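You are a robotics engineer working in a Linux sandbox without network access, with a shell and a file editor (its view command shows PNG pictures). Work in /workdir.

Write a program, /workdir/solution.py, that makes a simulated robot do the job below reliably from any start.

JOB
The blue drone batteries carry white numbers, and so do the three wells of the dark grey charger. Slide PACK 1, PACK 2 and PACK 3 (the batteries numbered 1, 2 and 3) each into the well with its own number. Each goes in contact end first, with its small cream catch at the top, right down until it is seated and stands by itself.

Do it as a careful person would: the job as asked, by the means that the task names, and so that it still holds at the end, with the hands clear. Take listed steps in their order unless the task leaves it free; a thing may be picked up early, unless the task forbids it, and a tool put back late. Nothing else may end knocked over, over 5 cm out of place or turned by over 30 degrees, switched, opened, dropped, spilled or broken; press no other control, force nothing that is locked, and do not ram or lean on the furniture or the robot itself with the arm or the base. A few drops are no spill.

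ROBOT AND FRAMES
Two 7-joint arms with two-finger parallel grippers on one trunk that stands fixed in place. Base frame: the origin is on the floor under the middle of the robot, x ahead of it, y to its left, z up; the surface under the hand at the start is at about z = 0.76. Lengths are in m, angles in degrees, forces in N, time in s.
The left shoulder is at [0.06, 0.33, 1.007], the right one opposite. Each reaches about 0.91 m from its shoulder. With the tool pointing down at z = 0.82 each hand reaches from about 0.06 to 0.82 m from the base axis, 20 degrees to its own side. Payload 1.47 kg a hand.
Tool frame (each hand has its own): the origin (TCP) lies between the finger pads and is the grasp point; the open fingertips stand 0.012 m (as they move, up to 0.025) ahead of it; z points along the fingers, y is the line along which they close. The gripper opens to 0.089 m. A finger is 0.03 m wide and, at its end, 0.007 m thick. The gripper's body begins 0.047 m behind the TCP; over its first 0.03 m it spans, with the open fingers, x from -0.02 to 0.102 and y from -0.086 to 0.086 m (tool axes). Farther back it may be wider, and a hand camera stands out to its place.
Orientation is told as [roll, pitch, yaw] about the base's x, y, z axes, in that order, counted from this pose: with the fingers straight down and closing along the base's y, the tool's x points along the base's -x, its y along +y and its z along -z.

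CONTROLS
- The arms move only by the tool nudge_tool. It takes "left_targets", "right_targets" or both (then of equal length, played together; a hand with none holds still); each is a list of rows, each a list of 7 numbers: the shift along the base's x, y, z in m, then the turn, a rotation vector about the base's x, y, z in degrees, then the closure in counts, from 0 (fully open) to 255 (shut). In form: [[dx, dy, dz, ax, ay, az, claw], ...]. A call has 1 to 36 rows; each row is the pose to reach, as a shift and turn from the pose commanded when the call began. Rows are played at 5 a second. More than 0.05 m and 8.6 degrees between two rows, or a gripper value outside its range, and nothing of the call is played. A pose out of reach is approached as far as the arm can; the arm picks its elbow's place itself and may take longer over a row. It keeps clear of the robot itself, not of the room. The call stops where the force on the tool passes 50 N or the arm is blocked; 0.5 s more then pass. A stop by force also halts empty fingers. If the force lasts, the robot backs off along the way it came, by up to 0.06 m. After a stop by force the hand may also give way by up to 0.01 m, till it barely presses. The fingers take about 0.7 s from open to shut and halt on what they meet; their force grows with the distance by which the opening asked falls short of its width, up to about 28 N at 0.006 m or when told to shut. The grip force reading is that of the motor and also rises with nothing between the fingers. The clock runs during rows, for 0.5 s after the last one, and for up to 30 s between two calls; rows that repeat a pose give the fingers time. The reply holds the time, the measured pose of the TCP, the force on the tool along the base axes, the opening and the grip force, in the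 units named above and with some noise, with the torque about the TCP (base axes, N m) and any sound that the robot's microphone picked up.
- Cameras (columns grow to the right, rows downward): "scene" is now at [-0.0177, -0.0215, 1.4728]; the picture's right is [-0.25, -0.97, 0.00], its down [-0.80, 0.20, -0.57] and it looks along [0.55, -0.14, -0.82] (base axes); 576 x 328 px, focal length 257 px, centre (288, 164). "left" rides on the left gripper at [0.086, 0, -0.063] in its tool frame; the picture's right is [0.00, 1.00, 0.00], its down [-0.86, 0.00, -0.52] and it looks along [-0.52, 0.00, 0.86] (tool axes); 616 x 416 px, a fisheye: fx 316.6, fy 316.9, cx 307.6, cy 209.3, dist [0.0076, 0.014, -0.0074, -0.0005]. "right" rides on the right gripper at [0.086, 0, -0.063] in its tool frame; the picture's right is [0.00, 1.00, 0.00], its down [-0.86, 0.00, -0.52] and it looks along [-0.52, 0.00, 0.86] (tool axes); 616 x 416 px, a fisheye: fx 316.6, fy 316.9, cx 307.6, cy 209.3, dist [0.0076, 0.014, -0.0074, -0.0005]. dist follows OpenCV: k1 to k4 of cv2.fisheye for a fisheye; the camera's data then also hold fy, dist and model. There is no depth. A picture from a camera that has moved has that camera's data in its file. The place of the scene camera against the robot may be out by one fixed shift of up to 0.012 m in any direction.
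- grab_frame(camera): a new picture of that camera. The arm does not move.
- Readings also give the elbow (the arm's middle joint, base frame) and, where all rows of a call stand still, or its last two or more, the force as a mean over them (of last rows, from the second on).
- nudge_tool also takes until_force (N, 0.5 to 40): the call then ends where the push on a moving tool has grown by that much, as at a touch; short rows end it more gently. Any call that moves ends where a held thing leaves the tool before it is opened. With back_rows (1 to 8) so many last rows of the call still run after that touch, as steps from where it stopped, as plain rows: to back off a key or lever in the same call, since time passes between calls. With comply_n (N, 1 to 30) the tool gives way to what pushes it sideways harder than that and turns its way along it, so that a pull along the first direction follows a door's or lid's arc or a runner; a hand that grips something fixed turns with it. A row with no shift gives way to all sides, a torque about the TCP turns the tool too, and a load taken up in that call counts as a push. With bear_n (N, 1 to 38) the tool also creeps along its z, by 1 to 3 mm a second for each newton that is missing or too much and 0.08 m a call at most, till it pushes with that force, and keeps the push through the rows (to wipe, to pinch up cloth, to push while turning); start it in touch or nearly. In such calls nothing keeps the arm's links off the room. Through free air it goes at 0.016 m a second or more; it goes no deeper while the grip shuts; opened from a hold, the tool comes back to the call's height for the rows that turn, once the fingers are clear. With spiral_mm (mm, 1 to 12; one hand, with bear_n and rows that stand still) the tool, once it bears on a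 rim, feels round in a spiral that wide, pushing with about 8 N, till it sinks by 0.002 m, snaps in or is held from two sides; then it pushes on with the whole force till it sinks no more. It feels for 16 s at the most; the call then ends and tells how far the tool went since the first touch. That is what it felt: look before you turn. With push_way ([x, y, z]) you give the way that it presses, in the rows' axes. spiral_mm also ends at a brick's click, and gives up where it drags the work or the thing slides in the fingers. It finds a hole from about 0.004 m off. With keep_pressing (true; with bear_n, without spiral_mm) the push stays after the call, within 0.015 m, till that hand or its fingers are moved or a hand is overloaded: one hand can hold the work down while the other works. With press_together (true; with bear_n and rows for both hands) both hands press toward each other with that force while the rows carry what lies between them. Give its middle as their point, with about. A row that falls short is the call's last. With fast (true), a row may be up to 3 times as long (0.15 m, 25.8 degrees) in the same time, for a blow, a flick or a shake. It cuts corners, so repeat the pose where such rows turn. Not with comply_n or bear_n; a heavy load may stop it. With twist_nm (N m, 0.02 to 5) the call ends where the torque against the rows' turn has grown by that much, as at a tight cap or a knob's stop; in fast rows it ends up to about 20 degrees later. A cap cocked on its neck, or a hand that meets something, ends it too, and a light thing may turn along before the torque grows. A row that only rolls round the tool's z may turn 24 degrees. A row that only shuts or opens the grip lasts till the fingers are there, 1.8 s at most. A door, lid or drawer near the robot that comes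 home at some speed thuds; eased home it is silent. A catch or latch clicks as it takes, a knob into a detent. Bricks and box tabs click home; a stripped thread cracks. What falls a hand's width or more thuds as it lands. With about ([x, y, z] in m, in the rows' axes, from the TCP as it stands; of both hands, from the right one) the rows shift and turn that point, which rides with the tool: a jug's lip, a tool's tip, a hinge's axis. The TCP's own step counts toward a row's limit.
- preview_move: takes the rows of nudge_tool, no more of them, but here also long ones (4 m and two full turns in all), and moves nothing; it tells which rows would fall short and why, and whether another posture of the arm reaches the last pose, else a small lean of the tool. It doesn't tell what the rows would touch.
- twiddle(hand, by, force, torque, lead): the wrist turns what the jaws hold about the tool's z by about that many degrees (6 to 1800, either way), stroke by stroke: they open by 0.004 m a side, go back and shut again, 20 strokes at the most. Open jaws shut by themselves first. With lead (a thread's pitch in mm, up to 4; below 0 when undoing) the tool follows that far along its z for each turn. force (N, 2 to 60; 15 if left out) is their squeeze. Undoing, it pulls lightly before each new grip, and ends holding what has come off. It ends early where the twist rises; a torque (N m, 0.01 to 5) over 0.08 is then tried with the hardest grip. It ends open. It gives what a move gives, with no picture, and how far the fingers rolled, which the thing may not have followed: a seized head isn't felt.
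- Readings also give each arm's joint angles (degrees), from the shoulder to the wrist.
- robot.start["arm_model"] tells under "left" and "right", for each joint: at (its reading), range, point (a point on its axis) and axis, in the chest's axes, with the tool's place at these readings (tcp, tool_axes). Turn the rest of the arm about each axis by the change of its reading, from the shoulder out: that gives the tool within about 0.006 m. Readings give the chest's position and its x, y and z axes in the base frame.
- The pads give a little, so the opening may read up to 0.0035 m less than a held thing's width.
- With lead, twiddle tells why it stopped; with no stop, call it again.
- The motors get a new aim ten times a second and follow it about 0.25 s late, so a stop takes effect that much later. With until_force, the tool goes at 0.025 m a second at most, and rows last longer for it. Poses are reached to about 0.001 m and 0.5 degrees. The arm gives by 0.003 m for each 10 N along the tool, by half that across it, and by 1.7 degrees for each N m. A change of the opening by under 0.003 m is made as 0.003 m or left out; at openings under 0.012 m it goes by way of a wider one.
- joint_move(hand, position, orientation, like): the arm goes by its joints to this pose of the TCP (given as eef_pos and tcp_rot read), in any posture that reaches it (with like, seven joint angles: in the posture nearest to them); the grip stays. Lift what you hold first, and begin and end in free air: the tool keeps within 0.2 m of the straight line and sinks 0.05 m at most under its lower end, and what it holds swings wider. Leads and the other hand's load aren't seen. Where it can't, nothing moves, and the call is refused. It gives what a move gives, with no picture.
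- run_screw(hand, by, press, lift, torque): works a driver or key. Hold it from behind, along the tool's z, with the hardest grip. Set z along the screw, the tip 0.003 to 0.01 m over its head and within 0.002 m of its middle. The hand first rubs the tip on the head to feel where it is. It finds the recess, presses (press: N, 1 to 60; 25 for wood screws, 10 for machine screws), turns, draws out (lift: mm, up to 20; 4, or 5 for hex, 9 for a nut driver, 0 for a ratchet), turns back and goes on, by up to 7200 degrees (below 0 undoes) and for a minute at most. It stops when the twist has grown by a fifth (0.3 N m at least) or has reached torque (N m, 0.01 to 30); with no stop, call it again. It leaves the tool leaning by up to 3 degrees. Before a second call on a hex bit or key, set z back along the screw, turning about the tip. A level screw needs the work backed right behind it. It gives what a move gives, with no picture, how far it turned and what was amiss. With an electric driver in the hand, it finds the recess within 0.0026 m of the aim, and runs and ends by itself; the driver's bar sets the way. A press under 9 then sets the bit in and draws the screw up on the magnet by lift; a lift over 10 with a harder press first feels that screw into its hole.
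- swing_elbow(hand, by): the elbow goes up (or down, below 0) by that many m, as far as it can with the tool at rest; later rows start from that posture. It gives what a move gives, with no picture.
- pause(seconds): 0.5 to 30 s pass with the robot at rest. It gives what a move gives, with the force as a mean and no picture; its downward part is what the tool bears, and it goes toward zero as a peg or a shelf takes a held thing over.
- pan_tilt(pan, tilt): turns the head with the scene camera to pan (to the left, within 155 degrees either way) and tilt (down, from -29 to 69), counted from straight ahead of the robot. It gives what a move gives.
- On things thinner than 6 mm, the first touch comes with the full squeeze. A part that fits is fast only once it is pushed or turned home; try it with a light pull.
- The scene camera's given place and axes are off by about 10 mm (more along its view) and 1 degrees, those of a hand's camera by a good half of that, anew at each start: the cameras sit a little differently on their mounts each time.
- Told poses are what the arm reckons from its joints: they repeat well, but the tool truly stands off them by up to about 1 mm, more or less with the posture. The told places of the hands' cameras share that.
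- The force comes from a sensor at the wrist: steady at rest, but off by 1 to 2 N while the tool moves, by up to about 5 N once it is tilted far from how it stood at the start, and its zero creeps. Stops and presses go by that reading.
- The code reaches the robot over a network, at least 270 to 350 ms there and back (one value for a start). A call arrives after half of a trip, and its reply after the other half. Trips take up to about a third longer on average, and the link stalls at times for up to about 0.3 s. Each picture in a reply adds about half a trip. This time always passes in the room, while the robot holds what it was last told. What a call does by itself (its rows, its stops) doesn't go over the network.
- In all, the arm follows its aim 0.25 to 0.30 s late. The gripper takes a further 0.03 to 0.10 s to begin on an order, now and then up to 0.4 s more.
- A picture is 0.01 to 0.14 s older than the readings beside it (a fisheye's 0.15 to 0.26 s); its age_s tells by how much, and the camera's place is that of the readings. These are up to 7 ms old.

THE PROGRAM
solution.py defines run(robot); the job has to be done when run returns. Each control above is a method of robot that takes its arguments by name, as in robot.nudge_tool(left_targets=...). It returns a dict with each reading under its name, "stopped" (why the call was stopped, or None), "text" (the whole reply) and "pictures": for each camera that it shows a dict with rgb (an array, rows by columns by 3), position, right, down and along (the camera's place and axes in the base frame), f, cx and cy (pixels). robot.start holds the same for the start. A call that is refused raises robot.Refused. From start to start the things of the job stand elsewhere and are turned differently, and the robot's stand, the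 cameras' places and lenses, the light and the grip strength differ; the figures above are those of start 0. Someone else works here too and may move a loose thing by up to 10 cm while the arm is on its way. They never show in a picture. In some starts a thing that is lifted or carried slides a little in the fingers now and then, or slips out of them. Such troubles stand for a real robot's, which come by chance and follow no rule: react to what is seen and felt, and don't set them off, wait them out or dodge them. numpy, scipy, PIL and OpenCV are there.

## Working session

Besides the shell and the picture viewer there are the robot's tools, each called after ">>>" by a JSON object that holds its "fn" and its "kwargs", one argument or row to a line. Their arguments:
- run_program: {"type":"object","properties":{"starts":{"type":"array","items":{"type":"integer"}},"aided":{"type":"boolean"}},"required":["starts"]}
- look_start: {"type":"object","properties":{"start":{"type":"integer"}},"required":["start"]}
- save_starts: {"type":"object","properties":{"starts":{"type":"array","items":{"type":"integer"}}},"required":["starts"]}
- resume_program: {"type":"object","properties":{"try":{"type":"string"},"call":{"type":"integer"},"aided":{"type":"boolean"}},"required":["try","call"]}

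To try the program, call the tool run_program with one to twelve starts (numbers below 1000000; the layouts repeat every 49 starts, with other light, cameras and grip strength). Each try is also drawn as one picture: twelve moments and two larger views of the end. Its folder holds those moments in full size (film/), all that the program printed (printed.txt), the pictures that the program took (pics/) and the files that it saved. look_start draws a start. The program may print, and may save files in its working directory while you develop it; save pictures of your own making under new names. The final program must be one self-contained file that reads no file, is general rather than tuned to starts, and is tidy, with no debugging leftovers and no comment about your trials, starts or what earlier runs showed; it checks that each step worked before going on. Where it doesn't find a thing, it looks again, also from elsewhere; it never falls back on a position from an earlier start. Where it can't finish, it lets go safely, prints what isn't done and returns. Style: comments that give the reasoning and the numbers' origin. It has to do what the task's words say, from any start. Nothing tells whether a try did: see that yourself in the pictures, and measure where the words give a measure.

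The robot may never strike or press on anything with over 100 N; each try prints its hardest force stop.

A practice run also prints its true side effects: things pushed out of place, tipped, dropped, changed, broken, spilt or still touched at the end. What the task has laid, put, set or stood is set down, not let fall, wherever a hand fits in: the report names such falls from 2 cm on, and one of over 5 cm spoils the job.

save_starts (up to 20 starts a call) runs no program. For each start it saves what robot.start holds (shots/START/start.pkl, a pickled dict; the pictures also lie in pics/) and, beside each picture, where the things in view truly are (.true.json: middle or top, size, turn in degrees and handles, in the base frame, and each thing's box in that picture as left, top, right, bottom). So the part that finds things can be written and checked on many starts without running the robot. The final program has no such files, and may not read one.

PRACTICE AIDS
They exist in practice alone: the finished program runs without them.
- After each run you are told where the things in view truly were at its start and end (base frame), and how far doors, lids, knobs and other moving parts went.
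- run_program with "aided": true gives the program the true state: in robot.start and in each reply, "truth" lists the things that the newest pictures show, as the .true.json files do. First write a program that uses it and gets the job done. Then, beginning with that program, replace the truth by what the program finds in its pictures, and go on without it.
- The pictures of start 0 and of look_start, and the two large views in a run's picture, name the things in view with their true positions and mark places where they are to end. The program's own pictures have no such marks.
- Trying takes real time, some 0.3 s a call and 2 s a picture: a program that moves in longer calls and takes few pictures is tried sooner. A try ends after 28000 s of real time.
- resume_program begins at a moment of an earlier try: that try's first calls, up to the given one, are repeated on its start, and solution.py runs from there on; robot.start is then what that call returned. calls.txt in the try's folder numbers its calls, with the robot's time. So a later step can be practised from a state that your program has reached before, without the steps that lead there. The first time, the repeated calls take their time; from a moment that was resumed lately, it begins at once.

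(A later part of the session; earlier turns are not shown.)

```bash
cd /workdir; ls; wc -l parts/* dev/*; cat parts/p1_base.py parts/p2_view.py
```

```text
__pycache__
dev
parts
pics
runs
shots
solution.py
start0
v
   113 parts/p1_base.py
   138 parts/p2_view.py
   143 parts/p3_calib.py
   155 parts/p4_map.py
   302 parts/p5_things.py
   159 parts/p6_arm.py
   249 parts/p7_rig.py
    89 parts/p8_grips.py
   368 parts/p9_job.py
    29 dev/armov.py
     2 dev/build.sh
     8 dev/ed.py
    21 dev/ex2.py
    51 dev/ex3.py
    31 dev/ex4.py
    24 dev/ex5.py
    26 dev/ex6.py
    18 dev/fake0.py
    93 dev/hooks.py
    30 dev/joint.py
    81 dev/kin0.py
    72 dev/lib.py
    14 dev/mont.py
    99 dev/vis0.py
  2315 total
"""Stand the drone batteries 1, 2 and 3 in the charger wells that carry the same numbers.

A battery lies flat but has to go in upright, held by the sides of its catch end. One hand
cannot get that grip off the table, so one hand picks it up by the contact half and passes it
to the other, which inserts it. Where the table is too crowded or the reach too short for
that, the battery is first laid down at a better place.

Before anything is touched the hand cameras photograph the table in stereo pairs. These
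calibrate the cameras, show the batteries and the charger, and carve out the free space in
which all moves are planned. Each thing is measured again just before a hand goes for it.

Lengths are in m, forces in N, angles in radians unless named as degrees. A pose is a 4 x 4
matrix, in the base frame unless said otherwise.
"""
import copy
import itertools
from types import SimpleNamespace

import cv2
import numpy as np
from numpy.linalg import inv, norm
from scipy import ndimage
from scipy.linalg import block_diag
from scipy.sparse.csgraph import dijkstra
from scipy.spatial import cKDTree
from scipy.spatial.distance import cdist
from scipy.spatial.transform import Rotation

rad, deg = np.radians, np.degrees
X, Y, Z = np.eye(3)
TABLE = 0.76  # height of the table top, from the description of the robot's stand


class Setback(Exception):
    """A step did not work out; the job goes on from what the hands then hold."""


class Blocked(Setback):
    """An arm met something that the map does not hold."""


class Dropped(Setback):
    def __init__(self, arm):
        super().__init__(f"the battery left the {arm.hand} hand")
        self.arm = arm


# ---------------------------------------------------------------- geometry

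def unit(v):
    return v / (norm(v, axis=-1, keepdims=True) + 1e-12)


def turn(axis, angle):
    """Rotation about axis 0, 1 or 2; one matrix for each angle of an array."""
    i, j = (axis + 1) % 3, (axis + 2) % 3
    R = np.zeros(np.shape(angle) + (3, 3))
    R[..., axis, axis] = 1
    R[..., i, i] = R[..., j, j] = np.cos(angle)
    R[..., j, i] = np.sin(angle)
    R[..., i, j] = -R[..., j, i]
    return R


def pose(p=(0, 0, 0), R=np.eye(3)):
    T = np.zeros(np.broadcast_shapes(np.shape(p)[:-1], np.shape(R)[:-2]) + (4, 4))
    T[..., :3, :3], T[..., :3, 3], T[..., 3, 3] = R, p, 1
    return T


def step(d):
    """The pose for a shift d[:3] and a rotation vector d[3:]."""
    d = np.asarray(d, float)
    return pose(d[..., :3], Rotation.from_rotvec(d[..., 3:]).as_matrix())


def axes(z, x):
    """The rotation whose third axis is z and whose first is as near to x as can be."""
    y = unit(np.cross(z, x))
    return np.column_stack([np.cross(y, unit(z)), y, unit(z)])


def place(T, points):
    """Points of a body at pose T (or at each of a stack of poses)."""
    return points @ np.swapaxes(T[..., :3, :3], -1, -2) + T[..., None, :3, 3]


def offset(A, B):
    """Shift and rotation vector that lead from pose A to pose B."""
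    return B[:3, 3] - A[:3, 3], Rotation.from_matrix(B[:3, :3] @ A[:3, :3].T).as_rotvec()


def between(A, B, share):
    shift, spin = offset(A, B)
    return pose(A[:3, 3] + share * shift, Rotation.from_rotvec(share * spin).as_matrix() @ A[:3, :3])


def distance(A, B):
    return norm(A[:3, 3] - B[:3, 3])


def raised(T, by):
    return pose(by * Z) @ T


def backed(T, by):
    """A tool pose drawn back along the fingers."""
    return T @ pose(-by * Z)


def grid(*values):
    return np.stack(np.meshgrid(*values, indexing="ij"), -1).reshape(-1, len(values))


# ---------------------------------------------------------------- pictures

# The hand camera in the tool frame, as the data sheet gives it; the true mount is measured.
MOUNT = pose([0.086, 0, -0.063], axes(np.array([-0.5195, 0, 0.8545]), Y))


def fingertip(opening):
    """How far the fingertips stand ahead of the TCP. They swing on links of 0.055 m, which
    gives the data sheet's 0.012 m when open and 0.025 m at the most."""
    return np.sqrt(0.055 ** 2 - (opening / 2 - 0.009) ** 2) - 0.0299


class View:
    """A hand camera's picture; T is the best estimate of the camera's pose."""

    def __init__(self, picture, hand, opening, error):
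        self.hand, self.opening = hand, opening
        self.rgb = np.ascontiguousarray(picture["rgb"])
        self.grey = cv2.cvtColor(self.rgb, cv2.COLOR_RGB2GRAY).astype(np.float32)
        self.focal = np.array([picture["f"], picture["fy"]])
        self.centre = np.array([picture["cx"], picture["cy"]])
        self.dist = picture["dist"]
        self.told = pose(picture["position"], axes(np.array(picture["along"]), picture["right"]))
        self.redness = self.rgb[..., 0].astype(np.float32) - self.rgb[..., 2]
        self.free = np.ones(self.grey.shape, np.uint8)  # the pixels that show the room
        self.correct(error)

    def correct(self, error):
        self.error = error
        self.T = self.told @ step(error)

    def mask_fingers(self, mount):
        """Keep only the pixels that the lens rim and the hand's own fingers leave free."""
        self.tool = self.T @ inv(mount)
        self.free = cv2.circle(np.zeros(self.grey.shape, np.uint8),
                               tuple(int(c) for c in self.centre), 335, 1, -1)
        half, tip = self.opening / 2, fingertip(self.opening)
        plate = grid([-0.016, 0.016], [half - 0.0005, half + 0.008], [tip + 0.001, tip - 0.045])
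        thick = grid([-0.015, 0.015], [half, half + 0.0135], [tip - 0.016, tip - 0.045])
        links = np.r_[grid([-0.012, 0.016], [half + 0.002, half + 0.02], [tip - 0.039]),
                      grid([-0.012, 0.016], [half + 0.003, half + 0.04], [tip - 0.06, tip - 0.08])]
        for part, side in itertools.product((plate, thick, links), (1, -1)):
            self.mask(place(self.tool, part * [1, side, 1]))

    def mask(self, corners):
        cv2.fillConvexPoly(self.free, cv2.convexHull(self.project(corners).astype(np.int32)), 0)

    def without(self, bodies):
        """The same view with some convex bodies, each given by its corners, masked out."""
        view = copy.copy(self)
        view.free = self.free.copy()
        for corners in bodies:
            view.mask(corners)
        return view

    def bend(self, angle):
        return angle * np.polyval([*self.dist[::-1], 1], angle * angle)

    def pixels(self, C):
        """Pixels of points in the camera's frame (OpenCV's fisheye model)."""
        r = np.hypot(C[..., 0], C[..., 1]) + 1e-12
        angle = np.minimum(np.arctan2(r, C[..., 2]), 1.4)
        return C[..., :2] * (self.bend(angle) / r)[..., None] * self.focal + self.centre

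    def project(self, points):
        return self.pixels((points - self.T[:3, 3]) @ self.T[:3, :3])

    def bearing(self, points):
        return unit((points - self.T[:3, 3]) @ self.T[:3, :3])

    def sample(self, image, points):
        """The image's values at a 2-D array of points, and which of them are in sight."""
        uv = self.project(points)
        return read(image, uv), read(self.free, uv, cv2.INTER_NEAREST) > 0


def read(image, uv, interpolation=cv2.INTER_LINEAR):
    return cv2.remap(image, uv.astype(np.float32), None, interpolation)


def plane(T, xs, ys):
    """A raster of points (rows along y, columns along x) in the x-y plane of pose T."""
    return place(T, grid(xs, ys, [0.0])).reshape(len(xs), len(ys), 3).swapaxes(0, 1)


def stretch(a, b, normal, count=12):
    """Points along an edge from a to b, as rows of point, normal and direction."""
    return np.c_[np.linspace(a, b, count + 2)[1:-1], np.tile(np.r_[normal, unit(np.subtract(b, a))], (count, 1))]


def rectangle(x0, x1, y0, y1, z, sign):
    """A rectangle's edges. Normals point to the darker side: sign is 1 if that is outside."""
    return np.r_[stretch((x0, y0, z), (x1, y0, z), -sign * Y), stretch((x0, y1, z), (x1, y1, z), sign * Y),
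                 stretch((x0, y0, z), (x0, y1, z), -sign * X), stretch((x1, y0, z), (x1, y1, z), sign * X)]


def fit_edges(sights, start, spread, reach):
    """Move a body from pose start until its edges lie on those in the pictures.

    sights: (view, image, edges), the edges being points and normals in the body's own frame,
    with the image brighter behind the normal. spread: the expected error of
    start (3 shifts, 3 turns, in the body's frame). reach: how far to search, in pixels.
    Blur lets bright areas grow a little; a seventh unknown takes that up.
    Returns the pose and the share of the edge points that found their edge."""
    x, prior = np.zeros(7), np.diag(1 / np.r_[spread, 0.3].clip(1e-7) ** 2)
    for width in np.geomspace(reach, 1.5, 7):
        T = start @ step(x[:6])
        along = np.arange(-np.ceil(2 * width) - 1, np.ceil(2 * width) + 1.1, 0.5)
        rows, misses, strengths = [], [], []
        for view, image, model in sights:
            uv = view.project(place(T, model[:, :3]))
            across, tangent = (unit(view.project(place(T, model[:, :3] + 1e-4 * way)) - uv)
                               for way in (model[:, 3:6], model[:, 6:]))
            across = unit(across - tangent * (across * tangent).sum(1, keepdims=True))
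            ray = uv[:, None] + across[:, None] * along[:, None]
            profile = read(image, ray, cv2.INTER_CUBIC)
            fall = -ndimage.gaussian_filter1d(profile, 1.2, axis=1, order=1)
            best = (fall * np.exp(-0.5 * (along / width) ** 2))[:, 1:-1].argmax(1) + 1
            a, b, c = (fall[np.arange(len(uv)), best + k] for k in (-1, 0, 1))
            peak = along[best] + np.clip(0.25 * (c - a) / np.maximum(2 * b - a - c, 1e-6), -0.5, 0.5)
            seen = (read(view.free, ray, cv2.INTER_NEAREST)[:, abs(along) < 2.1] > 0).all(1)
            moved = view.project(place(start @ step(x[:6] + 1e-5 * np.eye(6)), model[:, :3]))
            rows.append(np.c_[(((moved - uv) * across).sum(-1) / 1e-5).T, np.ones(len(uv))][seen])
            misses.append(peak[seen] - x[6])
            strengths.append(b[seen])
        J, miss, strength = np.concatenate(rows), np.concatenate(misses), np.concatenate(strengths)
        if len(miss) < 12:
            return start, 0.0
        clear = np.clip(strength / max(np.median(strength), 1e-3), 0, 1) ** 2
        change = np.zeros(7)
        for _ in range(4):
            # Neighbouring points share their errors, so each counts as good to 0.7 px only.
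            weight = clear / (1 + ((miss - J @ change) / (0.4 * width)) ** 2) ** 2 / 0.7 ** 2
            change = np.linalg.solve(J.T @ (weight[:, None] * J) + prior, J.T @ (weight * miss) - prior @ x)
        x += change
    return start @ step(x[:6]), np.mean((abs(miss - J @ change) < 0.8) & (clear > 0.1))
```

```bash
cd /workdir; cat parts/p5*
```

```text
# ---------------------------------------------------------------- drawings to compare with

FINE = 0.0005  # cell of the drawings of faces and digits
# Middle lines of the digits, in hundredths of their height. The 4 is there to be told apart.
STROKES = {
    1: [[(-27, 22), (0, 41), (3, 41), (3, -41)], [(-27, -42), (29, -42)]],
    2: [[(-23, 22), (-17, 37), (0, 43), (17, 38), (22, 20), (12, 2), (-15, -20), (-26, -42), (28, -42)]],
    3: [[(-24, 26), (-15, 39), (0, 43), (17, 38), (22, 22), (14, 6), (-5, 1), (16, -4), (25, -20),
         (18, -38), (0, -44), (-18, -39), (-26, -25)]],
    4: [[(16, -43), (16, 42), (10, 42), (-30, -22), (33, -22)]],
}


def paint(half, cell, ground, boxes):
    """A raster about the origin, filled with boxes (x0, x1, y0, y1, value)."""
    x, y = np.meshgrid(*(cell * np.arange(-round(h / cell), round(h / cell) + 1) for h in half))
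    image = np.full(x.shape, ground, np.float32)
    for x0, x1, y0, y1, value in boxes:
        image[(x >= x0) & (x <= x1) & (y >= y0) & (y <= y1)] = value
    return image


def digit_drawing(number, height):
    canvas = np.zeros((121, 101), np.uint8)
    cv2.polylines(canvas, [np.array(s, np.int32) + (50, 60) for s in STROKES[number]], False, 255, 17)
    scale = height / 100 / FINE
    return cv2.resize(canvas.astype(np.float32), None, fx=scale, fy=scale, interpolation=cv2.INTER_AREA)


def digit_edges(number, T, height):
    """Both edges of the strokes of a white digit printed at T, a point every millimetre."""
    edges = []
    for line in STROKES[number]:
        points = place(T, np.c_[line, np.zeros(len(line))] * height / 100)
        for (a, b), side in itertools.product(zip(points, points[1:]), (1, -1)):
            normal = side * unit(np.cross(b - a, Z))
            edges.append(stretch(*(np.array([a, b]) + 0.085 * height * normal), normal, int(norm(b - a) / 0.001)))
    return np.concatenate(edges)


def likeness(views, T, drawing):
    """Correlation of a drawing, laid in the x-y plane of T, with the views that face it. It
    may shift by 0.0015 m; nearer views count more. Zero if no view shows it."""
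    raster = plane(T, *((np.arange(n + 6) - (n + 5) / 2) * FINE for n in drawing.shape[::-1]))
    total = weights = 0.0
    for view in views:
        to_eye = view.T[:3, 3] - T[:3, 3]
        facing = abs(unit(to_eye) @ T[:3, 2])
        patch, seen = view.sample(view.grey, raster)
        if facing > 0.3 and seen.mean() > 0.95:
            pixel = norm(to_eye) / view.focal[0] / np.sqrt(facing)
            blurred = cv2.GaussianBlur(drawing, (0, 0), 0.7 * pixel / FINE)
            total += cv2.matchTemplate(patch, blurred, cv2.TM_CCOEFF_NORMED).max() / pixel ** 4
            weights += 1 / pixel ** 4
    return total / weights if weights else 0.0


def read_digit(views, T, height):
    """How like each digit the print at T is."""
    return {number: likeness(views, T, digit_drawing(number, height)) for number in STROKES}


def mosaic(views, shade, height, cell):
    """The table seen from above, true for things of one height: shade(view) from the view that
    looks most steeply at each place. Returns it and the pose of its first cell."""
    origin = pose([*Space.FIRST[:2], height])
    raster = plane(origin, *(np.arange(0, n * Space.CELL, cell) for n in Space.SHAPE[:2]))
    image, nearest = np.full(raster.shape[:2], np.nan, np.float32), np.full(raster.shape[:2], 1.5)
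    for view in views:
        values, seen = view.sample(shade(view), raster)
        slant = norm(raster[..., :2] - view.T[:2, 3], axis=2) / (view.T[2, 3] - height)
        better = seen & (slant < nearest)
        image[better], nearest[better] = values[better], slant[better]
    return np.nan_to_num(image, nan=np.nanmedian(image)), origin


def best_places(image, origin, cell, drawing, headings, method, count):
    """The poses where a square drawing fits a mosaic best, more than 0.03 m apart."""
    half = len(drawing) // 2
    turned = (ndimage.rotate(drawing, -deg(a), reshape=False, order=1, mode="nearest") for a in headings)
    padded = np.pad(image, half, mode="edge")
    scores = np.array([cv2.matchTemplate(padded, d, method) for d in turned])
    best, found = scores.max(0), []
    for _ in range(count):
        row, column = np.unravel_index(best.argmax(), best.shape)
        found.append(origin @ pose([column * cell, row * cell, 0], turn(2, headings[scores[:, row, column].argmax()])))
        cv2.circle(best, (int(column), int(row)), round(0.03 / cell), float(best.min()), -1)
    return found


# ---------------------------------------------------------------- batteries

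# A battery's frame: x towards the catch end, z out of the face with the number and the catch;
# the face opposite carries a label. All sizes of battery and charger are measured on the parts.
PACK = np.array([0.037, 0.0175, 0.0095])  # half its length, width and thickness
ROUNDING = 0.0035  # radius of its four long edges
DIGIT_AT, DIGIT_HEIGHT = pose([-0.03, 0, PACK[2]]), 0.0088
LABEL, BARCODE = (-0.0298, 0.0275, -0.0128, 0.0128), (0.0074, 0.0254, -0.0015, 0.0103)
CATCH, END_PLATE = (0.0279, 0.0367, -0.0041, 0.0041), (-0.0077, 0.0056, -0.0135, 0.0135)
LABEL_FACE = paint((0.034, 0.015), FINE, 0.45, [(*LABEL, 0.15), (-0.028, 0.024, -0.011, -0.007, 0.4), (*BARCODE, 0.85)])


def number_face(number):
    """The middle strip of the face: digit, and catch in its dark gap, on blue."""
    face = paint((0.035, 0.008), FINE, 0, [(0.0272, 0.037, -0.0049, 0.0049, -150), (*CATCH, 200)])
    digit = digit_drawing(number, DIGIT_HEIGHT)
    row, column = (len(face) - len(digit)) // 2, round((0.035 + DIGIT_AT[0, 3]) / FINE) - digit.shape[1] // 2
    face[row:row + len(digit), column:column + digit.shape[1]] += digit
    return face


def corners(T):
    return place(T, grid(*[(-1, 1)] * 3) * (PACK + 0.001))


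def pack_marks(T, view, number):
    """The edges of those prints and plates of a battery that face the view."""
    eye = (inv(T) @ view.T)[:3, 3]
    marks = [np.zeros((0, 9))]
    if unit(eye - PACK * Z)[2] > 0.2:
        marks += [rectangle(*CATCH, PACK[2], 1), digit_edges(number, DIGIT_AT, DIGIT_HEIGHT)]
    if unit(eye + PACK * Z)[2] < -0.2:
        marks += [rectangle(*LABEL, -PACK[2], -1), rectangle(*BARCODE, -PACK[2], 1)]
    if unit(eye - PACK * X)[0] > 0.2:
        marks.append(rectangle(*END_PLATE, PACK[0], 1)[:, [2, 1, 0, 5, 4, 3, 8, 7, 6]])
    return np.concatenate(marks)


def pack_outline(T, view):
    """The edges of a battery's silhouette as the view sees it."""
    eye, edges = (inv(T) @ view.T)[:3, 3], []
    centres = grid([0], [-1, 1], [-1, 1]) * (PACK - ROUNDING)
    for centre, side in itertools.product(centres, (-1, 1)):
        away = (centre - eye) * [0, 1, 1]
        normal = turn(0, side * np.arccos(max(-ROUNDING / norm(away), -1))) @ unit(away)
        if np.all((centres - centre) @ normal < 1e-9):
            touch = centre + ROUNDING * normal
            edges.append(stretch(touch - PACK[0] * X, touch + (PACK[0] - ROUNDING) * X, normal, 24))
    for end, (k, j), side in itertools.product((-1, 1), ((1, 2), (2, 1)), (-1, 1)):
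        if (end * eye[0] > PACK[0]) != (side * eye[k] > PACK[k]):  # one of the two faces shows
            normal, half = end * X + side * np.eye(3)[k], (PACK[j] - ROUNDING) * np.eye(3)[j]
            middle = normal * (PACK - (0.001 if end > 0 else 0.0002))  # the catch end is rounded more
            edges.append(stretch(middle - half, middle + half, normal, 12 if j == 1 else 5))
    return np.concatenate(edges)


def fit_lying(views, T, reach):
    """Refine the place and heading of a battery on the table from its blue outline."""
    up = abs(T[2, :3]) > 0.9
    sights = [(v, -v.redness, pack_outline(T, v)) for v in views]
    return fit_edges(sights, T, np.r_[np.where(up, 0, 0.01), np.where(up, 0.2, 0)], reach)


def blueness(view):
    """Log of blue over red, counted from the picture's median so that a colour cast drops out.
    Batteries lie about 0.7 above the table; bluer things must not outdo them."""
    ratio = np.log((view.rgb[..., 2] + np.float32(20)) / (view.rgb[..., 0] + np.float32(20)))
    ratio -= np.median(ratio[view.free > 0])
    return np.minimum(ratio, 0.8)


def nearest_views(views, T, count):
    showing = [v for v in views if v.sample(v.grey, place(T, grid([-0.035, 0.035], [-0.015, 0.015], [0]))[None])[1].all()]
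    return sorted(showing, key=lambda v: distance(v.T, T))[:count]


def face_likeness(views, T):
    """How like a battery at T the views look, going by whichever of its big faces shows."""
    scores = []
    for side, drawing in [(1, number_face(n)) for n in STROKES] + [(-1, LABEL_FACE)]:
        facing = [v for v in views if side * (inv(T) @ v.T)[2, 3] > PACK[2]]
        scores.append(likeness(facing, T @ pose(side * PACK * Z), drawing))
    return max(scores)


class Pack:
    """A battery lying on the table: its pose, and how like each digit its number looks."""

    def __init__(self, T, score, views):
        self.T, self.score = T, score
        self.number, self.looks = None, 0  # set once it has been read; close looks that failed to
        self.digits = read_digit([v for v in views if (inv(T) @ v.T)[2, 3] > 0], T @ DIGIT_AT, DIGIT_HEIGHT)

    def lead(self, number):
        """By how much the number is likelier than any other."""
        return self.digits[number] - max(v for k, v in self.digits.items() if k != number)


def find_packs(views, rolls=(0,)):
    """All batteries in the views. rolls: how they may lie, in quarter turns from number up."""
    cell = 0.002
    image, origin = mosaic(views, blueness, TABLE + 1.7 * PACK[2], cell)
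    inside = paint((0.05, 0.05), cell, 0, [(-0.034, 0.034, -0.015, 0.015, 1)])
    around = paint((0.05, 0.05), cell, 0, [(-0.046, 0.046, -0.027, 0.027, 1), (-0.039, 0.039, -0.02, 0.02, 0)])
    drawing = inside / inside.sum() - 0.6 * around / around.sum()
    found = []
    for spot in best_places(image, origin, cell, drawing, rad(np.arange(0, 180, 7.5)), cv2.TM_CCORR, 14):
        close = nearest_views(views, spot, 3)
        for roll in rolls if close else ():
            T = pose([*spot[:2, 3], TABLE + PACK[2 - roll % 2]], spot[:3, :3] @ turn(0, roll * np.pi / 2))
            T, share = fit_lying(close, T, 0.006 * close[0].focal[0] / distance(close[0].T, T))
            for way in (T, pose(T[:3, 3], turn(2, np.pi) @ T[:3, :3])):
                score = face_likeness(close, way)
                if score > 0.55 and share > 0.4:
                    found.append(Pack(way, score, close))
    found.sort(key=lambda pack: -pack.score - max(pack.digits.values()))
    return [p for k, p in enumerate(found) if all(distance(p.T, o.T) > 0.03 for o in found[:k])]


def fit_held(view, expected, closing, number, play=(0.003, 0.018)):
    """The pose of a battery in a grip, or None if it is not seen there. Between pads that close
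    along its axis `closing` it can only have slid and swung in their plane, by up to play."""
    sights = [(view, view.grey, pack_marks(expected, view, number)), (view, -view.redness, pack_outline(expected, view))]
    loose = np.arange(3) != closing
    spread = np.r_[np.where(loose, 0.003, 0.002), rad(np.where(loose, 0.7, 4))]
    for most in play:
        slides = np.arange(-most, most + 1e-4, 0.0015)
        moves = grid(slides, slides, slides / 0.03)  # a swing moves the battery's ends as much
        change = np.zeros((len(moves), 6))
        change[:, np.flatnonzero(loose)], change[:, 3 + closing] = moves[:, :2], moves[:, 2]
        poses, contrast = expected @ step(change), 0
        for _, image, edges in sights:
            image, edges = cv2.GaussianBlur(image, (0, 0), 1.5), edges[::3]
            if len(edges):
                inner, outer = (view.project(place(poses, edges[:, :3] + k * edges[:, 3:6])) for k in (-0.001, 0.001))
                contrast += (np.tanh((read(image, inner) - read(image, outer)) / 25)
                             * read(view.free, outer, cv2.INTER_NEAREST)).sum(1)
        fits = [fit_edges([s for s in sights if len(s[2])], poses[k], spread, 4) for k in np.argsort(-contrast)[:3]]
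        T, share = max(fits, key=lambda fit: fit[1])
        if share > 0.55:
            return T
    return None


# ---------------------------------------------------------------- charger

# The charger's frame: the mouth of its middle well; x along the wells, the display at -y.
RIM, WELL_DEPTH, PITCH = TABLE + 0.038, 0.028, 0.052
WELLS = [(x - 0.0184, x + 0.0184, -0.0104, 0.0104) for x in (-PITCH, 0, PITCH)]
DISPLAY, DISPLAY_DROP = (-0.076, -0.005, -0.0655, -0.0445), 0.016
WELL_DIGIT_AT, WELL_DIGIT_HEIGHT = pose(-0.017 * Y), 0.007
# Middles and half sizes, from any well, of its block, the deck with the buttons and two neighbours.
CHARGER_BOXES = np.array([((0, 0, -0.016), (0.14, 0.025, 0.02)), ((0, -0.05, -0.024), (0.14, 0.035, 0.016)),
                          ((-PITCH, 0, 0.009), PACK[[1, 2, 0]]), ((PITCH, 0, 0.009), PACK[[1, 2, 0]])])
CHARGER_EDGES = np.concatenate([rectangle(*well, 0, -1) for well in WELLS] + [rectangle(*DISPLAY, -DISPLAY_DROP, -1)])


def seat(x):
    """A battery's pose when seated in the well at x, in the charger's frame. Its number faces
    the display: only so do its contacts, which sit off centre, meet the pins."""
    return pose([x, 0, PACK[0] - WELL_DEPTH], axes(-Y, Z))


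def fit_charger(views, T, filled, reach, wells=None):
    """Refine the pose of the charger, in which the wells at the places `filled` hold batteries.
    Its height and tilt may give as much as the camera's pose may be out."""
    digits = [digit_edges(number, pose(x * X) @ WELL_DIGIT_AT, WELL_DIGIT_HEIGHT) for number, x in (wells or {}).items()]
    edges = np.concatenate([CHARGER_EDGES] + digits)
    sights = [(v.without([corners(T @ seat(x)) for x in filled]), v.grey, edges) for v in views]
    return fit_edges(sights, T, [0.01, 0.01, 0.001, rad(0.2), rad(0.2), 0.1], reach)


def level(T):
    return pose([*T[:2, 3], RIM], axes(Z, T[:3, 0]))


def stands_in(views, T, number):
    """Whether the part above the rim shows a battery at T, to within 0.003 m."""
    sights = []
    for view in views:
        for image, edges in ((view.grey, pack_marks(T, view, number)), (-view.redness, pack_outline(T, view))):
            sights.append((view, image, edges[edges[:, 0] > WELL_DEPTH - PACK[0] + 0.002]))
    found, share = fit_edges([s for s in sights if len(s[2])], T, [0.002] * 3 + [rad(1.5)] * 3, 6)
    return share > 0.45 and abs(found[2, 3] - T[2, 3]) < 0.003


def find_charger(views, filled):
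    """The charger's pose, or None."""
    cell = 0.003
    image, origin = mosaic(views, lambda v: np.log(v.grey + 10), RIM, cell)
    # Log brightness of table, case, display and wells, drawn about the middle of the case.
    boxes = np.array([(-0.084, 0.084, -0.083, 0.023, 0), (*DISPLAY, -0.3)] + [(*well, -1) for well in WELLS])
    drawing, found = paint((0.102, 0.102), cell, 0.9, boxes + [0, 0, 0.03, 0.03, 0]), []
    for middle in best_places(image, origin, cell, drawing, rad(np.arange(0, 360, 5)), cv2.TM_CCOEFF_NORMED, 8):
        spot = middle @ pose(0.03 * Y)
        close = nearest_views(views, spot, 3)
        if close:
            found.append(fit_charger(close, spot, filled, 0.006 * close[0].focal[0] / distance(close[0].T, spot)))
    T, share = max(found, key=lambda fit: fit[1], default=(None, 0))
    return T if share > 0.6 else None


def read_wells(views, T):
    """Where along the charger the well of each number is, or None if that cannot be read."""
    places = (-PITCH, 0, PITCH)
    digits = [read_digit(views, T @ pose(x * X) @ WELL_DIGIT_AT, WELL_DIGIT_HEIGHT) for x in places]
    ranked = sorted(((sum(d[n] for d, n in zip(digits, order)), order)
                     for order in itertools.permutations((1, 2, 3))), reverse=True)
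    (best, order), (second, _) = ranked[:2]
    return dict(zip(order, places)) if best > 1.8 and best - second > 0.1 else None
```

```bash
cd /workdir; cat parts/p6* parts/p7*
```

```text
# ---------------------------------------------------------------- arms

# Links and joint ranges as robot.start["arm_model"] gives them; the two arms mirror each other.
UPPER, FORE, WRIST = np.array([(0.0525, 0, 0.293), (-0.0775, 0, 0.3425), (-0.076, 0, 0.2468)])
CHAIN = [(2, 0 * Z), (1, 0 * Z), (2, 0 * Z), (1, UPPER), (2, FORE), (1, 0 * Z), (2, WRIST)]  # axis, link before it
LOW, HIGH = rad([[-175, -116, -175, -3, -175, -95, -175], [175, 118, 175, 181, 175, 178, 175]])
LEVER = np.array([0.7, 0.7, 0.5, 0.5, 0.3, 0.3, 0.15])  # how far a radian of each joint swings the hand
DOWN = np.diag([-1.0, 1, -1])  # the tool's axes at roll, pitch and yaw of zero
# Spheres that cover the left arm: joint, centre in that joint's frame, radius.
LINKS = np.array([
    (1, 0, 0, 0, .075), (2, 0, 0, .093, .06), (2, 0, 0, .183, .06), (2, .0525, 0, .293, .06),
    (2, .0525, .06, .293, .055), (3, 0, .105, 0, .055), (3, -.04, .105, .045, .05),
    (3, -.0775, .1, .085, .05), (3, -.0775, .05, .09, .05), (3, -.0775, 0, .09, .05),
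    (3, -.0775, 0, .16, .045), (3, -.0775, 0, .22, .045), (4, 0, .035, -.11, .045),
    (4, 0, .06, -.055, .04), (4, 0, .055, 0, .048), (4, 0, 0, 0, .05),
    (5, -.076, 0, 0, .05), (5, -.076, 0, .06, .045)])
UPPER_ARM, FOREARM, FROM_WRIST = slice(0, 4), slice(9, 14), slice(14, None)
# The gripper's body in the tool frame: palm, housing, flange and its knobs, box, camera, stalk.
BODY = np.array([
    (0, -.033, -.069, .022), (0, 0, -.069, .022), (0, .033, -.069, .022), (0, -.02, -.11, .037),
    (0, .02, -.11, .037), (0, 0, -.15, .04), (0, -.04, -.165, .02), (0, .04, -.165, .02),
    (-.036, 0, -.1, .025), (.087, 0, -.074, .024), (.085, 0, -.095, .02), (.055, 0, -.113, .018)])
# The arms' pedestals and the head's mast.
TRUNK = np.r_[grid([0.06], [-0.33, 0.33], [0.8, 0.9], [0.07]), grid([-0.06], [0], np.arange(0.8, 1.55, 0.1), [0.09])]
CEILING = 1.45  # no part goes above the head camera, where nothing has been looked at


def hand_spheres(opening, fine=False):
    """Spheres that cover the gripper; fine ones follow the fingers to about a millimetre."""
    half, tip = opening / 2, fingertip(opening)
    finger = [[(0, half + 0.016, tip - 0.046, 0.014), (0, half + 0.026, tip - 0.061, 0.016),
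               (0, half / 2 + 0.042, tip - 0.085, 0.018)]]
    if fine:
        finger += [grid(np.linspace(-0.0115, 0.0115, 5), [half + 0.0036], [tip - 0.0035], [0.0037]),
                   grid(np.linspace(-0.0105, 0.0105, 4), [half + 0.0045], [tip - 0.011], [0.0047]),
                   grid([-0.009, 0, 0.009], [half + 0.006], [tip - 0.022, tip - 0.033], [0.0062])]
    else:
        finger += [grid([0], [half + 0.004], [tip - 0.008, tip - 0.027], [0.016])]
    finger = np.concatenate(finger)
    return np.r_[BODY, finger, finger * [1, -1, 1, 1]]


def carry(T, spheres):
    centres = place(T, spheres[:, :3])
    return np.concatenate([centres, np.broadcast_to(spheres[:, 3:], centres.shape[:-1] + (1,))], -1)


def apart(a, b):
    """The least gap between two sets of spheres (or between each pair of a stack of sets)."""
    squares = ((a[..., :3] ** 2).sum(-1)[..., :, None] + (b[..., :3] ** 2).sum(-1)[..., None, :]
               - 2 * a[..., :3] @ np.swapaxes(b[..., :3], -1, -2))
    return (np.sqrt(abs(squares)) - a[..., :, None, 3] - b[..., None, :, 3]).min((-1, -2))


def loaded_hand(grip):
    """Spheres of a hand and its battery. A grip is the tool's pose in the battery's frame."""
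    return np.r_[hand_spheres(span(grip)), carry(inv(grip), grid([-0.024, 0, 0.024], [0], [0], [0.02]))]


def closing_axis(grip):
    return abs(grip[:3, 1]).argmax()


def span(grip):
    """The battery's size between the pads."""
    return 2 * PACK[closing_axis(grip)]


def strain(q):
    """What makes a posture bad for exact straight moves: joints within 20 degrees of their
    ends, an elbow that is nearly straight (at 23 degrees) or a wrist that is."""
    near = np.maximum(0, rad(20) - np.minimum(q - LOW, HIGH - q)).sum(-1)
    return 4 * near + 4 * np.maximum(0, rad(55) - q[..., 3]) + 2 * np.maximum(0, rad(15) - abs(q[..., 5]))


def travel(a, b):
    return norm((a - b) * (LEVER + 0.2), axis=-1)


class Arm:
    def __init__(self, hand):
        self.hand, self.side = hand, 1 if hand == "left" else -1
        self.shoulder = np.array([0.06, 0.33 * self.side, 1.007])
        self.signs = np.array([-self.side if axis == 2 else 1 for axis, _ in CHAIN])
        self.mount, self.error = MOUNT, np.zeros(6)
        self.claw, self.grip, self.parking = 0, None, None

    def take_readings(self, reply):
        self.q, self.opening = rad(reply[self.hand + "_joint angles"]), reply[self.hand + "_width"]
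        R = Rotation.from_euler("xyz", reply[self.hand + "_tcp_rot"], degrees=True).as_matrix() @ DOWN
        self.T = pose(reply[self.hand + "_eef_pos"], R)

    def frames(self, q):
        """The pose after each joint, for a posture or a stack of them; the last is the tool's."""
        T, result = pose(self.shoulder), []
        for k, (axis, link) in enumerate(CHAIN):
            T = T @ pose(link, turn(axis, q[..., k] * self.signs[k] + np.pi * (k == 6)))
            result.append(T)
        return np.stack(result, -3)

    def tool(self, q):
        return self.frames(q)[..., 6, :, :]

    def shape(self):
        return hand_spheres(self.opening) if self.grip is None else loaded_hand(self.grip)

    def spheres(self, q, hand):
        frames = self.frames(q)
        local = np.c_[LINKS[:, 1:4] * [1, self.side, 1], np.ones(len(LINKS))]
        links = np.einsum("...kij,kj->...ki", frames[..., LINKS[:, 0].astype(int), :, :], local)
        links[..., 3] = LINKS[:, 4]
        return np.concatenate([links, carry(frames[..., 6, :, :], hand)], -2)

    def stretch(self, T):
        """Shoulder to the foot of the tool's axis; the arm cannot make it more than 0.72 m."""
        return norm(T[..., :3, 3] - WRIST[2] * T[..., :3, 2] - self.shoulder, axis=-1)

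    def postures(self, T):
        """All postures that put the tool at T, with the last joint in steps of 6 degrees. That
        joint fixes the wrist's place, which gives the elbow, then the wrist, then the shoulder."""
        last = rad(np.arange(-168, 169, 6.0))
        R6 = T[:3, :3] @ turn(2, np.pi - last)
        reach = T[:3, 3] - R6 @ WRIST - self.shoulder
        seen = np.einsum("nji,nj->ni", R6, reach)
        found = []
        with np.errstate(invalid="ignore", divide="ignore"):
            elbow = np.arccos(((reach ** 2).sum(1) - UPPER @ UPPER - FORE @ FORE) / (2 * norm(UPPER) * norm(FORE)))
            elbow += np.arctan2(UPPER[0], UPPER[2]) - np.arctan2(FORE[0], FORE[2])
            bent = turn(1, -elbow) @ UPPER + FORE
            twist = np.arcsin(-seen[:, 1] / bent[:, 0])
            for roll, way in itertools.product((twist, np.pi - twist), (1, -1)):
                pitch = np.arctan2(bent[:, 0] * np.cos(roll), bent[:, 2]) - np.arctan2(seen[:, 0], seen[:, 2])
                R = R6 @ turn(1, -pitch) @ turn(2, -roll) @ turn(1, -elbow)
                found.append(np.c_[np.arctan2(way * R[:, 1, 2], way * R[:, 0, 2]), way * np.arccos(R[:, 2, 2]),
                                   np.arctan2(way * R[:, 2, 1], -way * R[:, 2, 0]), elbow, roll, pitch, last])
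            q = (np.concatenate(found) * self.signs + np.pi) % (2 * np.pi) - np.pi
        return q[((q > LOW + rad(5)) & (q < HIGH - rad(5))).all(1)]

    def follow(self, q, T):
        """The postures that a short straight move to T leads to from a stack q, and which of
        them get there (damped least squares)."""
        first = q
        for _ in range(6):
            frames = self.frames(q)
            tool, spin = frames[:, 6], np.stack([frames[:, k, :3, axis] for k, (axis, _) in enumerate(CHAIN)], 1)
            J = np.concatenate([np.cross(spin, tool[:, None, :3, 3] - frames[:, :, :3, 3]), 0.3 * spin], 2)
            J = J * self.signs[:, None]
            miss = np.c_[T[..., :3, 3] - tool[:, :3, 3], 0.15 * np.cross(tool[:, :3, :3], T[..., :3, :3], axis=-2).sum(-1)]
            q = q + (J @ np.linalg.solve(J.swapaxes(1, 2) @ J + 1e-4 * np.eye(6), miss[..., None]))[..., 0]
        inside = ((q > LOW + rad(4)) & (q < HIGH - rad(4))).all(1)
        return q, inside & (norm(miss, axis=1) < 0.001) & (abs(q - first).max(1) < 0.8) & (q[:, 3] > rad(32))

    def own_gap(self, spheres):
        """How near the arm comes to itself and the trunk."""
        return np.minimum.reduce([apart(spheres[..., FROM_WRIST, :], spheres[..., UPPER_ARM, :]),
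                                  apart(spheres[..., len(LINKS):, :], spheres[..., FOREARM, :]),
                                  apart(spheres[..., UPPER_ARM.stop:, :], TRUNK)])


# ---------------------------------------------------------------- moving

MARGIN = 0.02  # kept from the map on free moves: its cells are 0.01 m, and its depths as coarse


def camera_pose(eye, heading, tilt):
    """A camera that looks down, raised by tilt towards the heading at the top of its picture."""
    return pose(eye, turn(2, heading) @ turn(1, -tilt) @ axes(-Z, -Y))


class Rig:
    """The robot's calls, and moves that go round what the map holds."""

    def __init__(self, robot):
        self.robot, self.space = robot, Space()
        self.arms = Arm("left"), Arm("right")
        self.random = np.random.default_rng(0)
        self.note(robot.start)

    def other(self, arm):
        return self.arms[arm is self.arms[0]]

    def holder(self):
        return next((arm for arm in self.arms if arm.grip is not None), None)

    def note(self, reply):
        for arm in self.arms:
            arm.take_readings(reply)

    def call(self, control, **arguments):
        """Run a control and check that what was held still is. Returns whether it ran through."""
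        reply = control(**arguments)
        self.note(reply)
        if reply["stopped"] and self.holder():
            self.note(self.robot.pause(seconds=0.5))  # emptied fingers need this long to shut
        for arm in self.arms:
            if arm.grip is not None and arm.opening < span(arm.grip) - 0.008:
                arm.grip = None
                raise Dropped(arm)
        return not reply["stopped"]

    def slide(self, arm, T, stride=0.02, **options):
        """A straight move; its last row is repeated so that the arm is still for a picture."""
        shift, spin = offset(arm.T, T)
        count = max(1, int(np.ceil(max(norm(shift) / stride, norm(spin) / rad(5)))))
        rows = [[*map(float, np.r_[shift, deg(spin)] * k / count), arm.claw] for k in range(1, count + 1)]
        done = self.call(self.robot.nudge_tool, **{arm.hand + "_targets": rows + rows[-1:]}, **options)
        return done and distance(arm.T, T) < 0.005

    def set_opening(self, arm, opening):
        """The counts are those that the gripper's own width readings gave."""
        arm.claw = int(np.interp(opening, [0, 0.0188, 0.037, 0.0508, 0.068, 0.0888], [255, 200, 150, 110, 60, 0]))
        self.slide(arm, arm.T)

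    def grasp(self, arm, grip):
        """Shut the fingers. The pads give, so a battery reads up to 0.0035 m less than it is."""
        self.set_opening(arm, 0)
        if -0.0045 < arm.opening - span(grip) < 0.003:
            arm.grip = grip
        return arm.grip is not None

    def release(self, arm, play=0.0035):
        arm.grip = None
        self.set_opening(arm, arm.opening + 2 * play)

    def look(self, arm):
        picture = self.robot.grab_frame(camera=arm.hand)["pictures"][arm.hand]
        view = View(picture, arm.hand, arm.opening, arm.error)
        view.mask_fingers(arm.mount)
        view.robot = np.concatenate([a.spheres(a.q, a.shape()) for a in self.arms])
        return view

    def room(self, arm, q, shape, others):
        """For each sphere of the arm, its gap from the map, the robot and the ceiling."""
        spheres = arm.spheres(q, shape)
        # The spheres overstate the arm itself; the other arm may stand 0.01 m off its plan.
        robot = np.minimum(arm.own_gap(spheres) + 0.01, apart(spheres, others) - 0.01)
        top = CEILING - spheres[..., 2] - spheres[..., 3]
        return np.minimum(np.minimum(self.space.gap(spheres), top), robot[..., None]), spheres

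    def reach(self, arm, poses, shape=BODY):
        """The postures at poses[0] from which straight moves lead through the other poses, with
        their costs, cheapest first. The other arm is taken to be parked."""
        first = there = arm.postures(poses[0]) if arm.stretch(poses[0]) < 0.73 else np.zeros((0, 7))
        cost, other = np.zeros(len(first)), self.other(arm)
        others = other.spheres(other.q if other.parking is None else other.parking, hand_spheres(0.089))
        for T in poses:
            if not len(first):
                break
            there, ok = arm.follow(there, T)
            room = self.room(arm, there, shape, others)[0][:, UPPER_ARM.stop - 1:]
            # Links need more room than the hand: the arm picks its elbow's place itself.
            room[:, :len(LINKS) - UPPER_ARM.stop + 1] -= 0.008
            room = room.min(1)
            cost = np.maximum(cost, strain(there) + 100 * np.maximum(0, MARGIN - room))
            ok &= room > 0.003
            first, there, cost = first[ok], there[ok], cost[ok]
        # Of equally good postures take those with the elbow up and near to the present one.
        cost += 0.3 * travel(first, arm.q) + 3 * np.maximum(0, 1.15 - arm.frames(first)[:, 3, 2, 3])
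        return [(cost[k], first[k]) for k in np.argsort(cost)]

    def route(self, arm, goal):
        """Postures from here to the goal between which the joints can turn freely, or None.
        A lazy road map: only the legs of the cheapest way so far are checked."""
        shape, other = arm.shape(), self.other(arm)
        others = other.spheres(other.q, other.shape())
        nodes = np.array([arm.q, goal])
        end_room, end_spheres = self.room(arm, nodes, shape, others)

        def leg(a, b):
            q = np.linspace(a, b, 3 + int(abs(b - a) @ LEVER / 0.025))
            room, spheres = self.room(arm, q, shape, others)
            # Where an end of the route is tight, the margin grows only with the way from there.
            away = norm(spheres[:, None, :, :3] - end_spheres[..., :3], axis=-1)
            if (room < np.minimum(MARGIN, (end_room - 0.004 + 0.15 * away).min(1))).any():
                return np.inf
            risk = 0
            if arm.grip is not None:  # a battery is carried low and, where it can be, over bare table
                carried = spheres[:, -2, :3]
                risk = np.mean(5 * (carried[:, 2] - TABLE) + 30 * np.maximum(0, 0.05 - self.space.bare(carried))
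                               + 10 * ~self.space.on_table[self.space.cells(carried)[0][:2]])
            return travel(a, b) * (1 + risk) + 0.3

        known, ends = {}, arm.tool(nodes)[:, :3, 3]
        for wildness in (0.1, 0.25, 0.5, 0.8):
            share = self.random.uniform(-0.1, 1.1, (40, 1)).clip(0, 1)
            q = arm.q + share * (goal - arm.q) + wildness * self.random.normal(size=(40, 7)) * (1 - LEVER)
            spot = ends[0] + share * (ends[1] - ends[0]) + 0.2 * wildness * self.random.normal(size=(40, 3))
            spot[:, 2] += self.random.uniform(0, 0.15 + 0.3 * wildness, 40)
            q = arm.follow(q, pose(spot, arm.tool(q)[:, :3, :3]))[0]
            q = q[((q > LOW + rad(8)) & (q < HIGH - rad(8))).all(1) & (q[:, 3] > rad(35))]
            nodes = np.r_[nodes, q[self.room(arm, q, shape, others)[0].min(1) > MARGIN]]
            costs = travel(nodes[:, None], nodes) * (1 if arm.grip is None else 2) + 0.3
            for _ in range(60):
                for (i, j), cost in known.items():
                    costs[i, j] = costs[j, i] = cost
                lengths, before = dijkstra(costs, indices=1, return_predecessors=True)
                if np.isinf(lengths[0]):
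                    break
                path = [0]
                while path[-1] != 1:
                    path.append(before[path[-1]])
                fresh = [(i, j) for i, j in zip(path, path[1:]) if (i, j) not in known]
                if not fresh:
                    return nodes[path[1:]]
                known.update({(i, j): leg(nodes[i], nodes[j]) for i, j in fresh})
        return None

    def swing(self, arm, q, halvings=4):
        """Turn the joints to q. The robot refuses, or takes another posture, where the tool
        would bulge or sink much; half of such a move bulges a quarter as far."""
        T, way = arm.tool(q), arm.tool(np.linspace(arm.q, q, 11))[:, :3, 3]
        bulge = norm(way - np.linspace(way[0], way[-1], 11), axis=1).max()
        if not halvings or (bulge < 0.12 and way[:, 2].min() > way[[0, -1], 2].min() - 0.03):
            try:
                angles = Rotation.from_matrix(T[:3, :3] @ DOWN).as_euler("xyz", degrees=True)
                if not self.call(self.robot.joint_move, hand=arm.hand, position=T[:3, 3].tolist(),
                                 orientation=angles.tolist(), like=deg(q).tolist()):
                    raise Blocked(f"the {arm.hand} arm met something")
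                return
            except self.robot.Refused:
                if not halvings:
                    if not self.slide(arm, T):
                        raise Setback(f"the {arm.hand} arm does not get to its place") from None
                    return
        self.swing(arm, (arm.q + q) / 2, halvings - 1)
        self.swing(arm, q, halvings - 1)

    def go(self, arm, options):
        """Move to the first of some (cost, posture) that has a route; tries only unlike ones."""
        tried = []
        for _, goal in options:
            if len(tried) < 4 and all(travel(goal, q) > 0.5 for q in tried):
                tried.append(goal)
                path = self.route(arm, goal)
                if path is not None:
                    for q in path:
                        self.swing(arm, q)
                    return
        raise Setback(f"no free way for the {arm.hand} arm")

    def park(self, arm):
        if arm.parking is not None and distance(arm.T, arm.tool(arm.parking)) > 0.02:
            self.go(arm, [(0, arm.parking)] + self.reach(arm, [arm.tool(arm.parking)], arm.shape()))

    def work_at(self, arm, options):
        """Clear the other arm away, then go."""
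        self.park(self.other(arm))
        self.go(arm, options)

    def survey(self, shift):
        """Stereo pairs of the table from four stations an arm, moved by shift. From 0.5 m up a
        picture spans 0.7 m, and the fingers pass over things as tall as 0.3 m."""
        views = []
        for arm in self.arms:
            for x, y, tilt in ((0.36, 0.12, 5), (0.68, 0.12, 12), (0.68, 0.55, 12), (0.36, 0.55, 5)):
                eye = np.array([x, y * arm.side, TABLE + 0.5]) + shift
                T = camera_pose(eye, 0, rad(tilt)) @ inv(MOUNT)
                poses = [T, pose([0.04, 0.04 * arm.side, 0]) @ T]
                options = self.reach(arm, poses, arm.shape())
                if options:
                    self.work_at(arm, options)
                    for T in poses:
                        self.slide(arm, T, 0.03)
                        views.append(self.look(arm))
            arm.parking = arm.q
        return views

    def chart(self, views):
        """Draw the map anew from a survey."""
        self.space = Space()
        # Flat things are lost in the depths' noise, but grey, white or black lie 0.4 from wood.
        self.space.plain = abs(mosaic(views, blueness, TABLE, Space.CELL)[0].T) < 0.25
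        for a, b in zip(views[::2], views[1::2]):
            self.space.add(Depth(a, b, 0.18), a.robot, 1)
        self.space.update()

    def inspect(self, T, heights, arms):
        """Three close pictures of what lies at T, from as steeply above as an arm can, and
        their depths, which also go into the map. The longest baseline lies across T's x."""
        shifts = pose(np.array([(-0.007, -0.018, 0), (0.014, 0, 0), (-0.007, 0.018, 0)]) @ T[:3, :3].T)
        choices = sorted((20 * (height - heights[0]) + 5 * slant, height, slant, heading) for height in heights
                         for slant in rad([0, 12, 24, 36]) for heading in rad(np.arange(0, 360, 30)))
        best = None
        for (price, height, slant, heading), arm in itertools.product(choices, arms):
            if best is None or price < best[0]:
                eye = T[:3, 3] + height * (Z - np.tan(slant) * turn(2, heading) @ X)
                # Aimed 10 degrees short, so that the thing shows above the fingers.
                poses = shifts @ camera_pose(eye, heading, slant - rad(10)) @ inv(arm.mount)
                options = self.reach(arm, poses, arm.shape())
                if options and (best is None or price + options[0][0] < best[0]):
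                    best = price + options[0][0], arm, poses, options
        if best is None:
            raise Setback("no hand can look there")
        _, arm, poses, options = best
        self.work_at(arm, options)
        if arm.grip is None and arm.claw:
            self.set_opening(arm, 0.089)
        views = []
        for tool in poses:
            self.slide(arm, tool)
            view = self.look(arm)
            views.append(view if arm.grip is None else view.without([corners(view.tool @ inv(arm.grip))]))
        depths = [Depth(a, b, 0.09) for a, b in itertools.combinations(views, 2)]
        for depth in depths:
            self.space.add(depth, views[0].robot, 1)
        self.space.update()
        return views, depths
```

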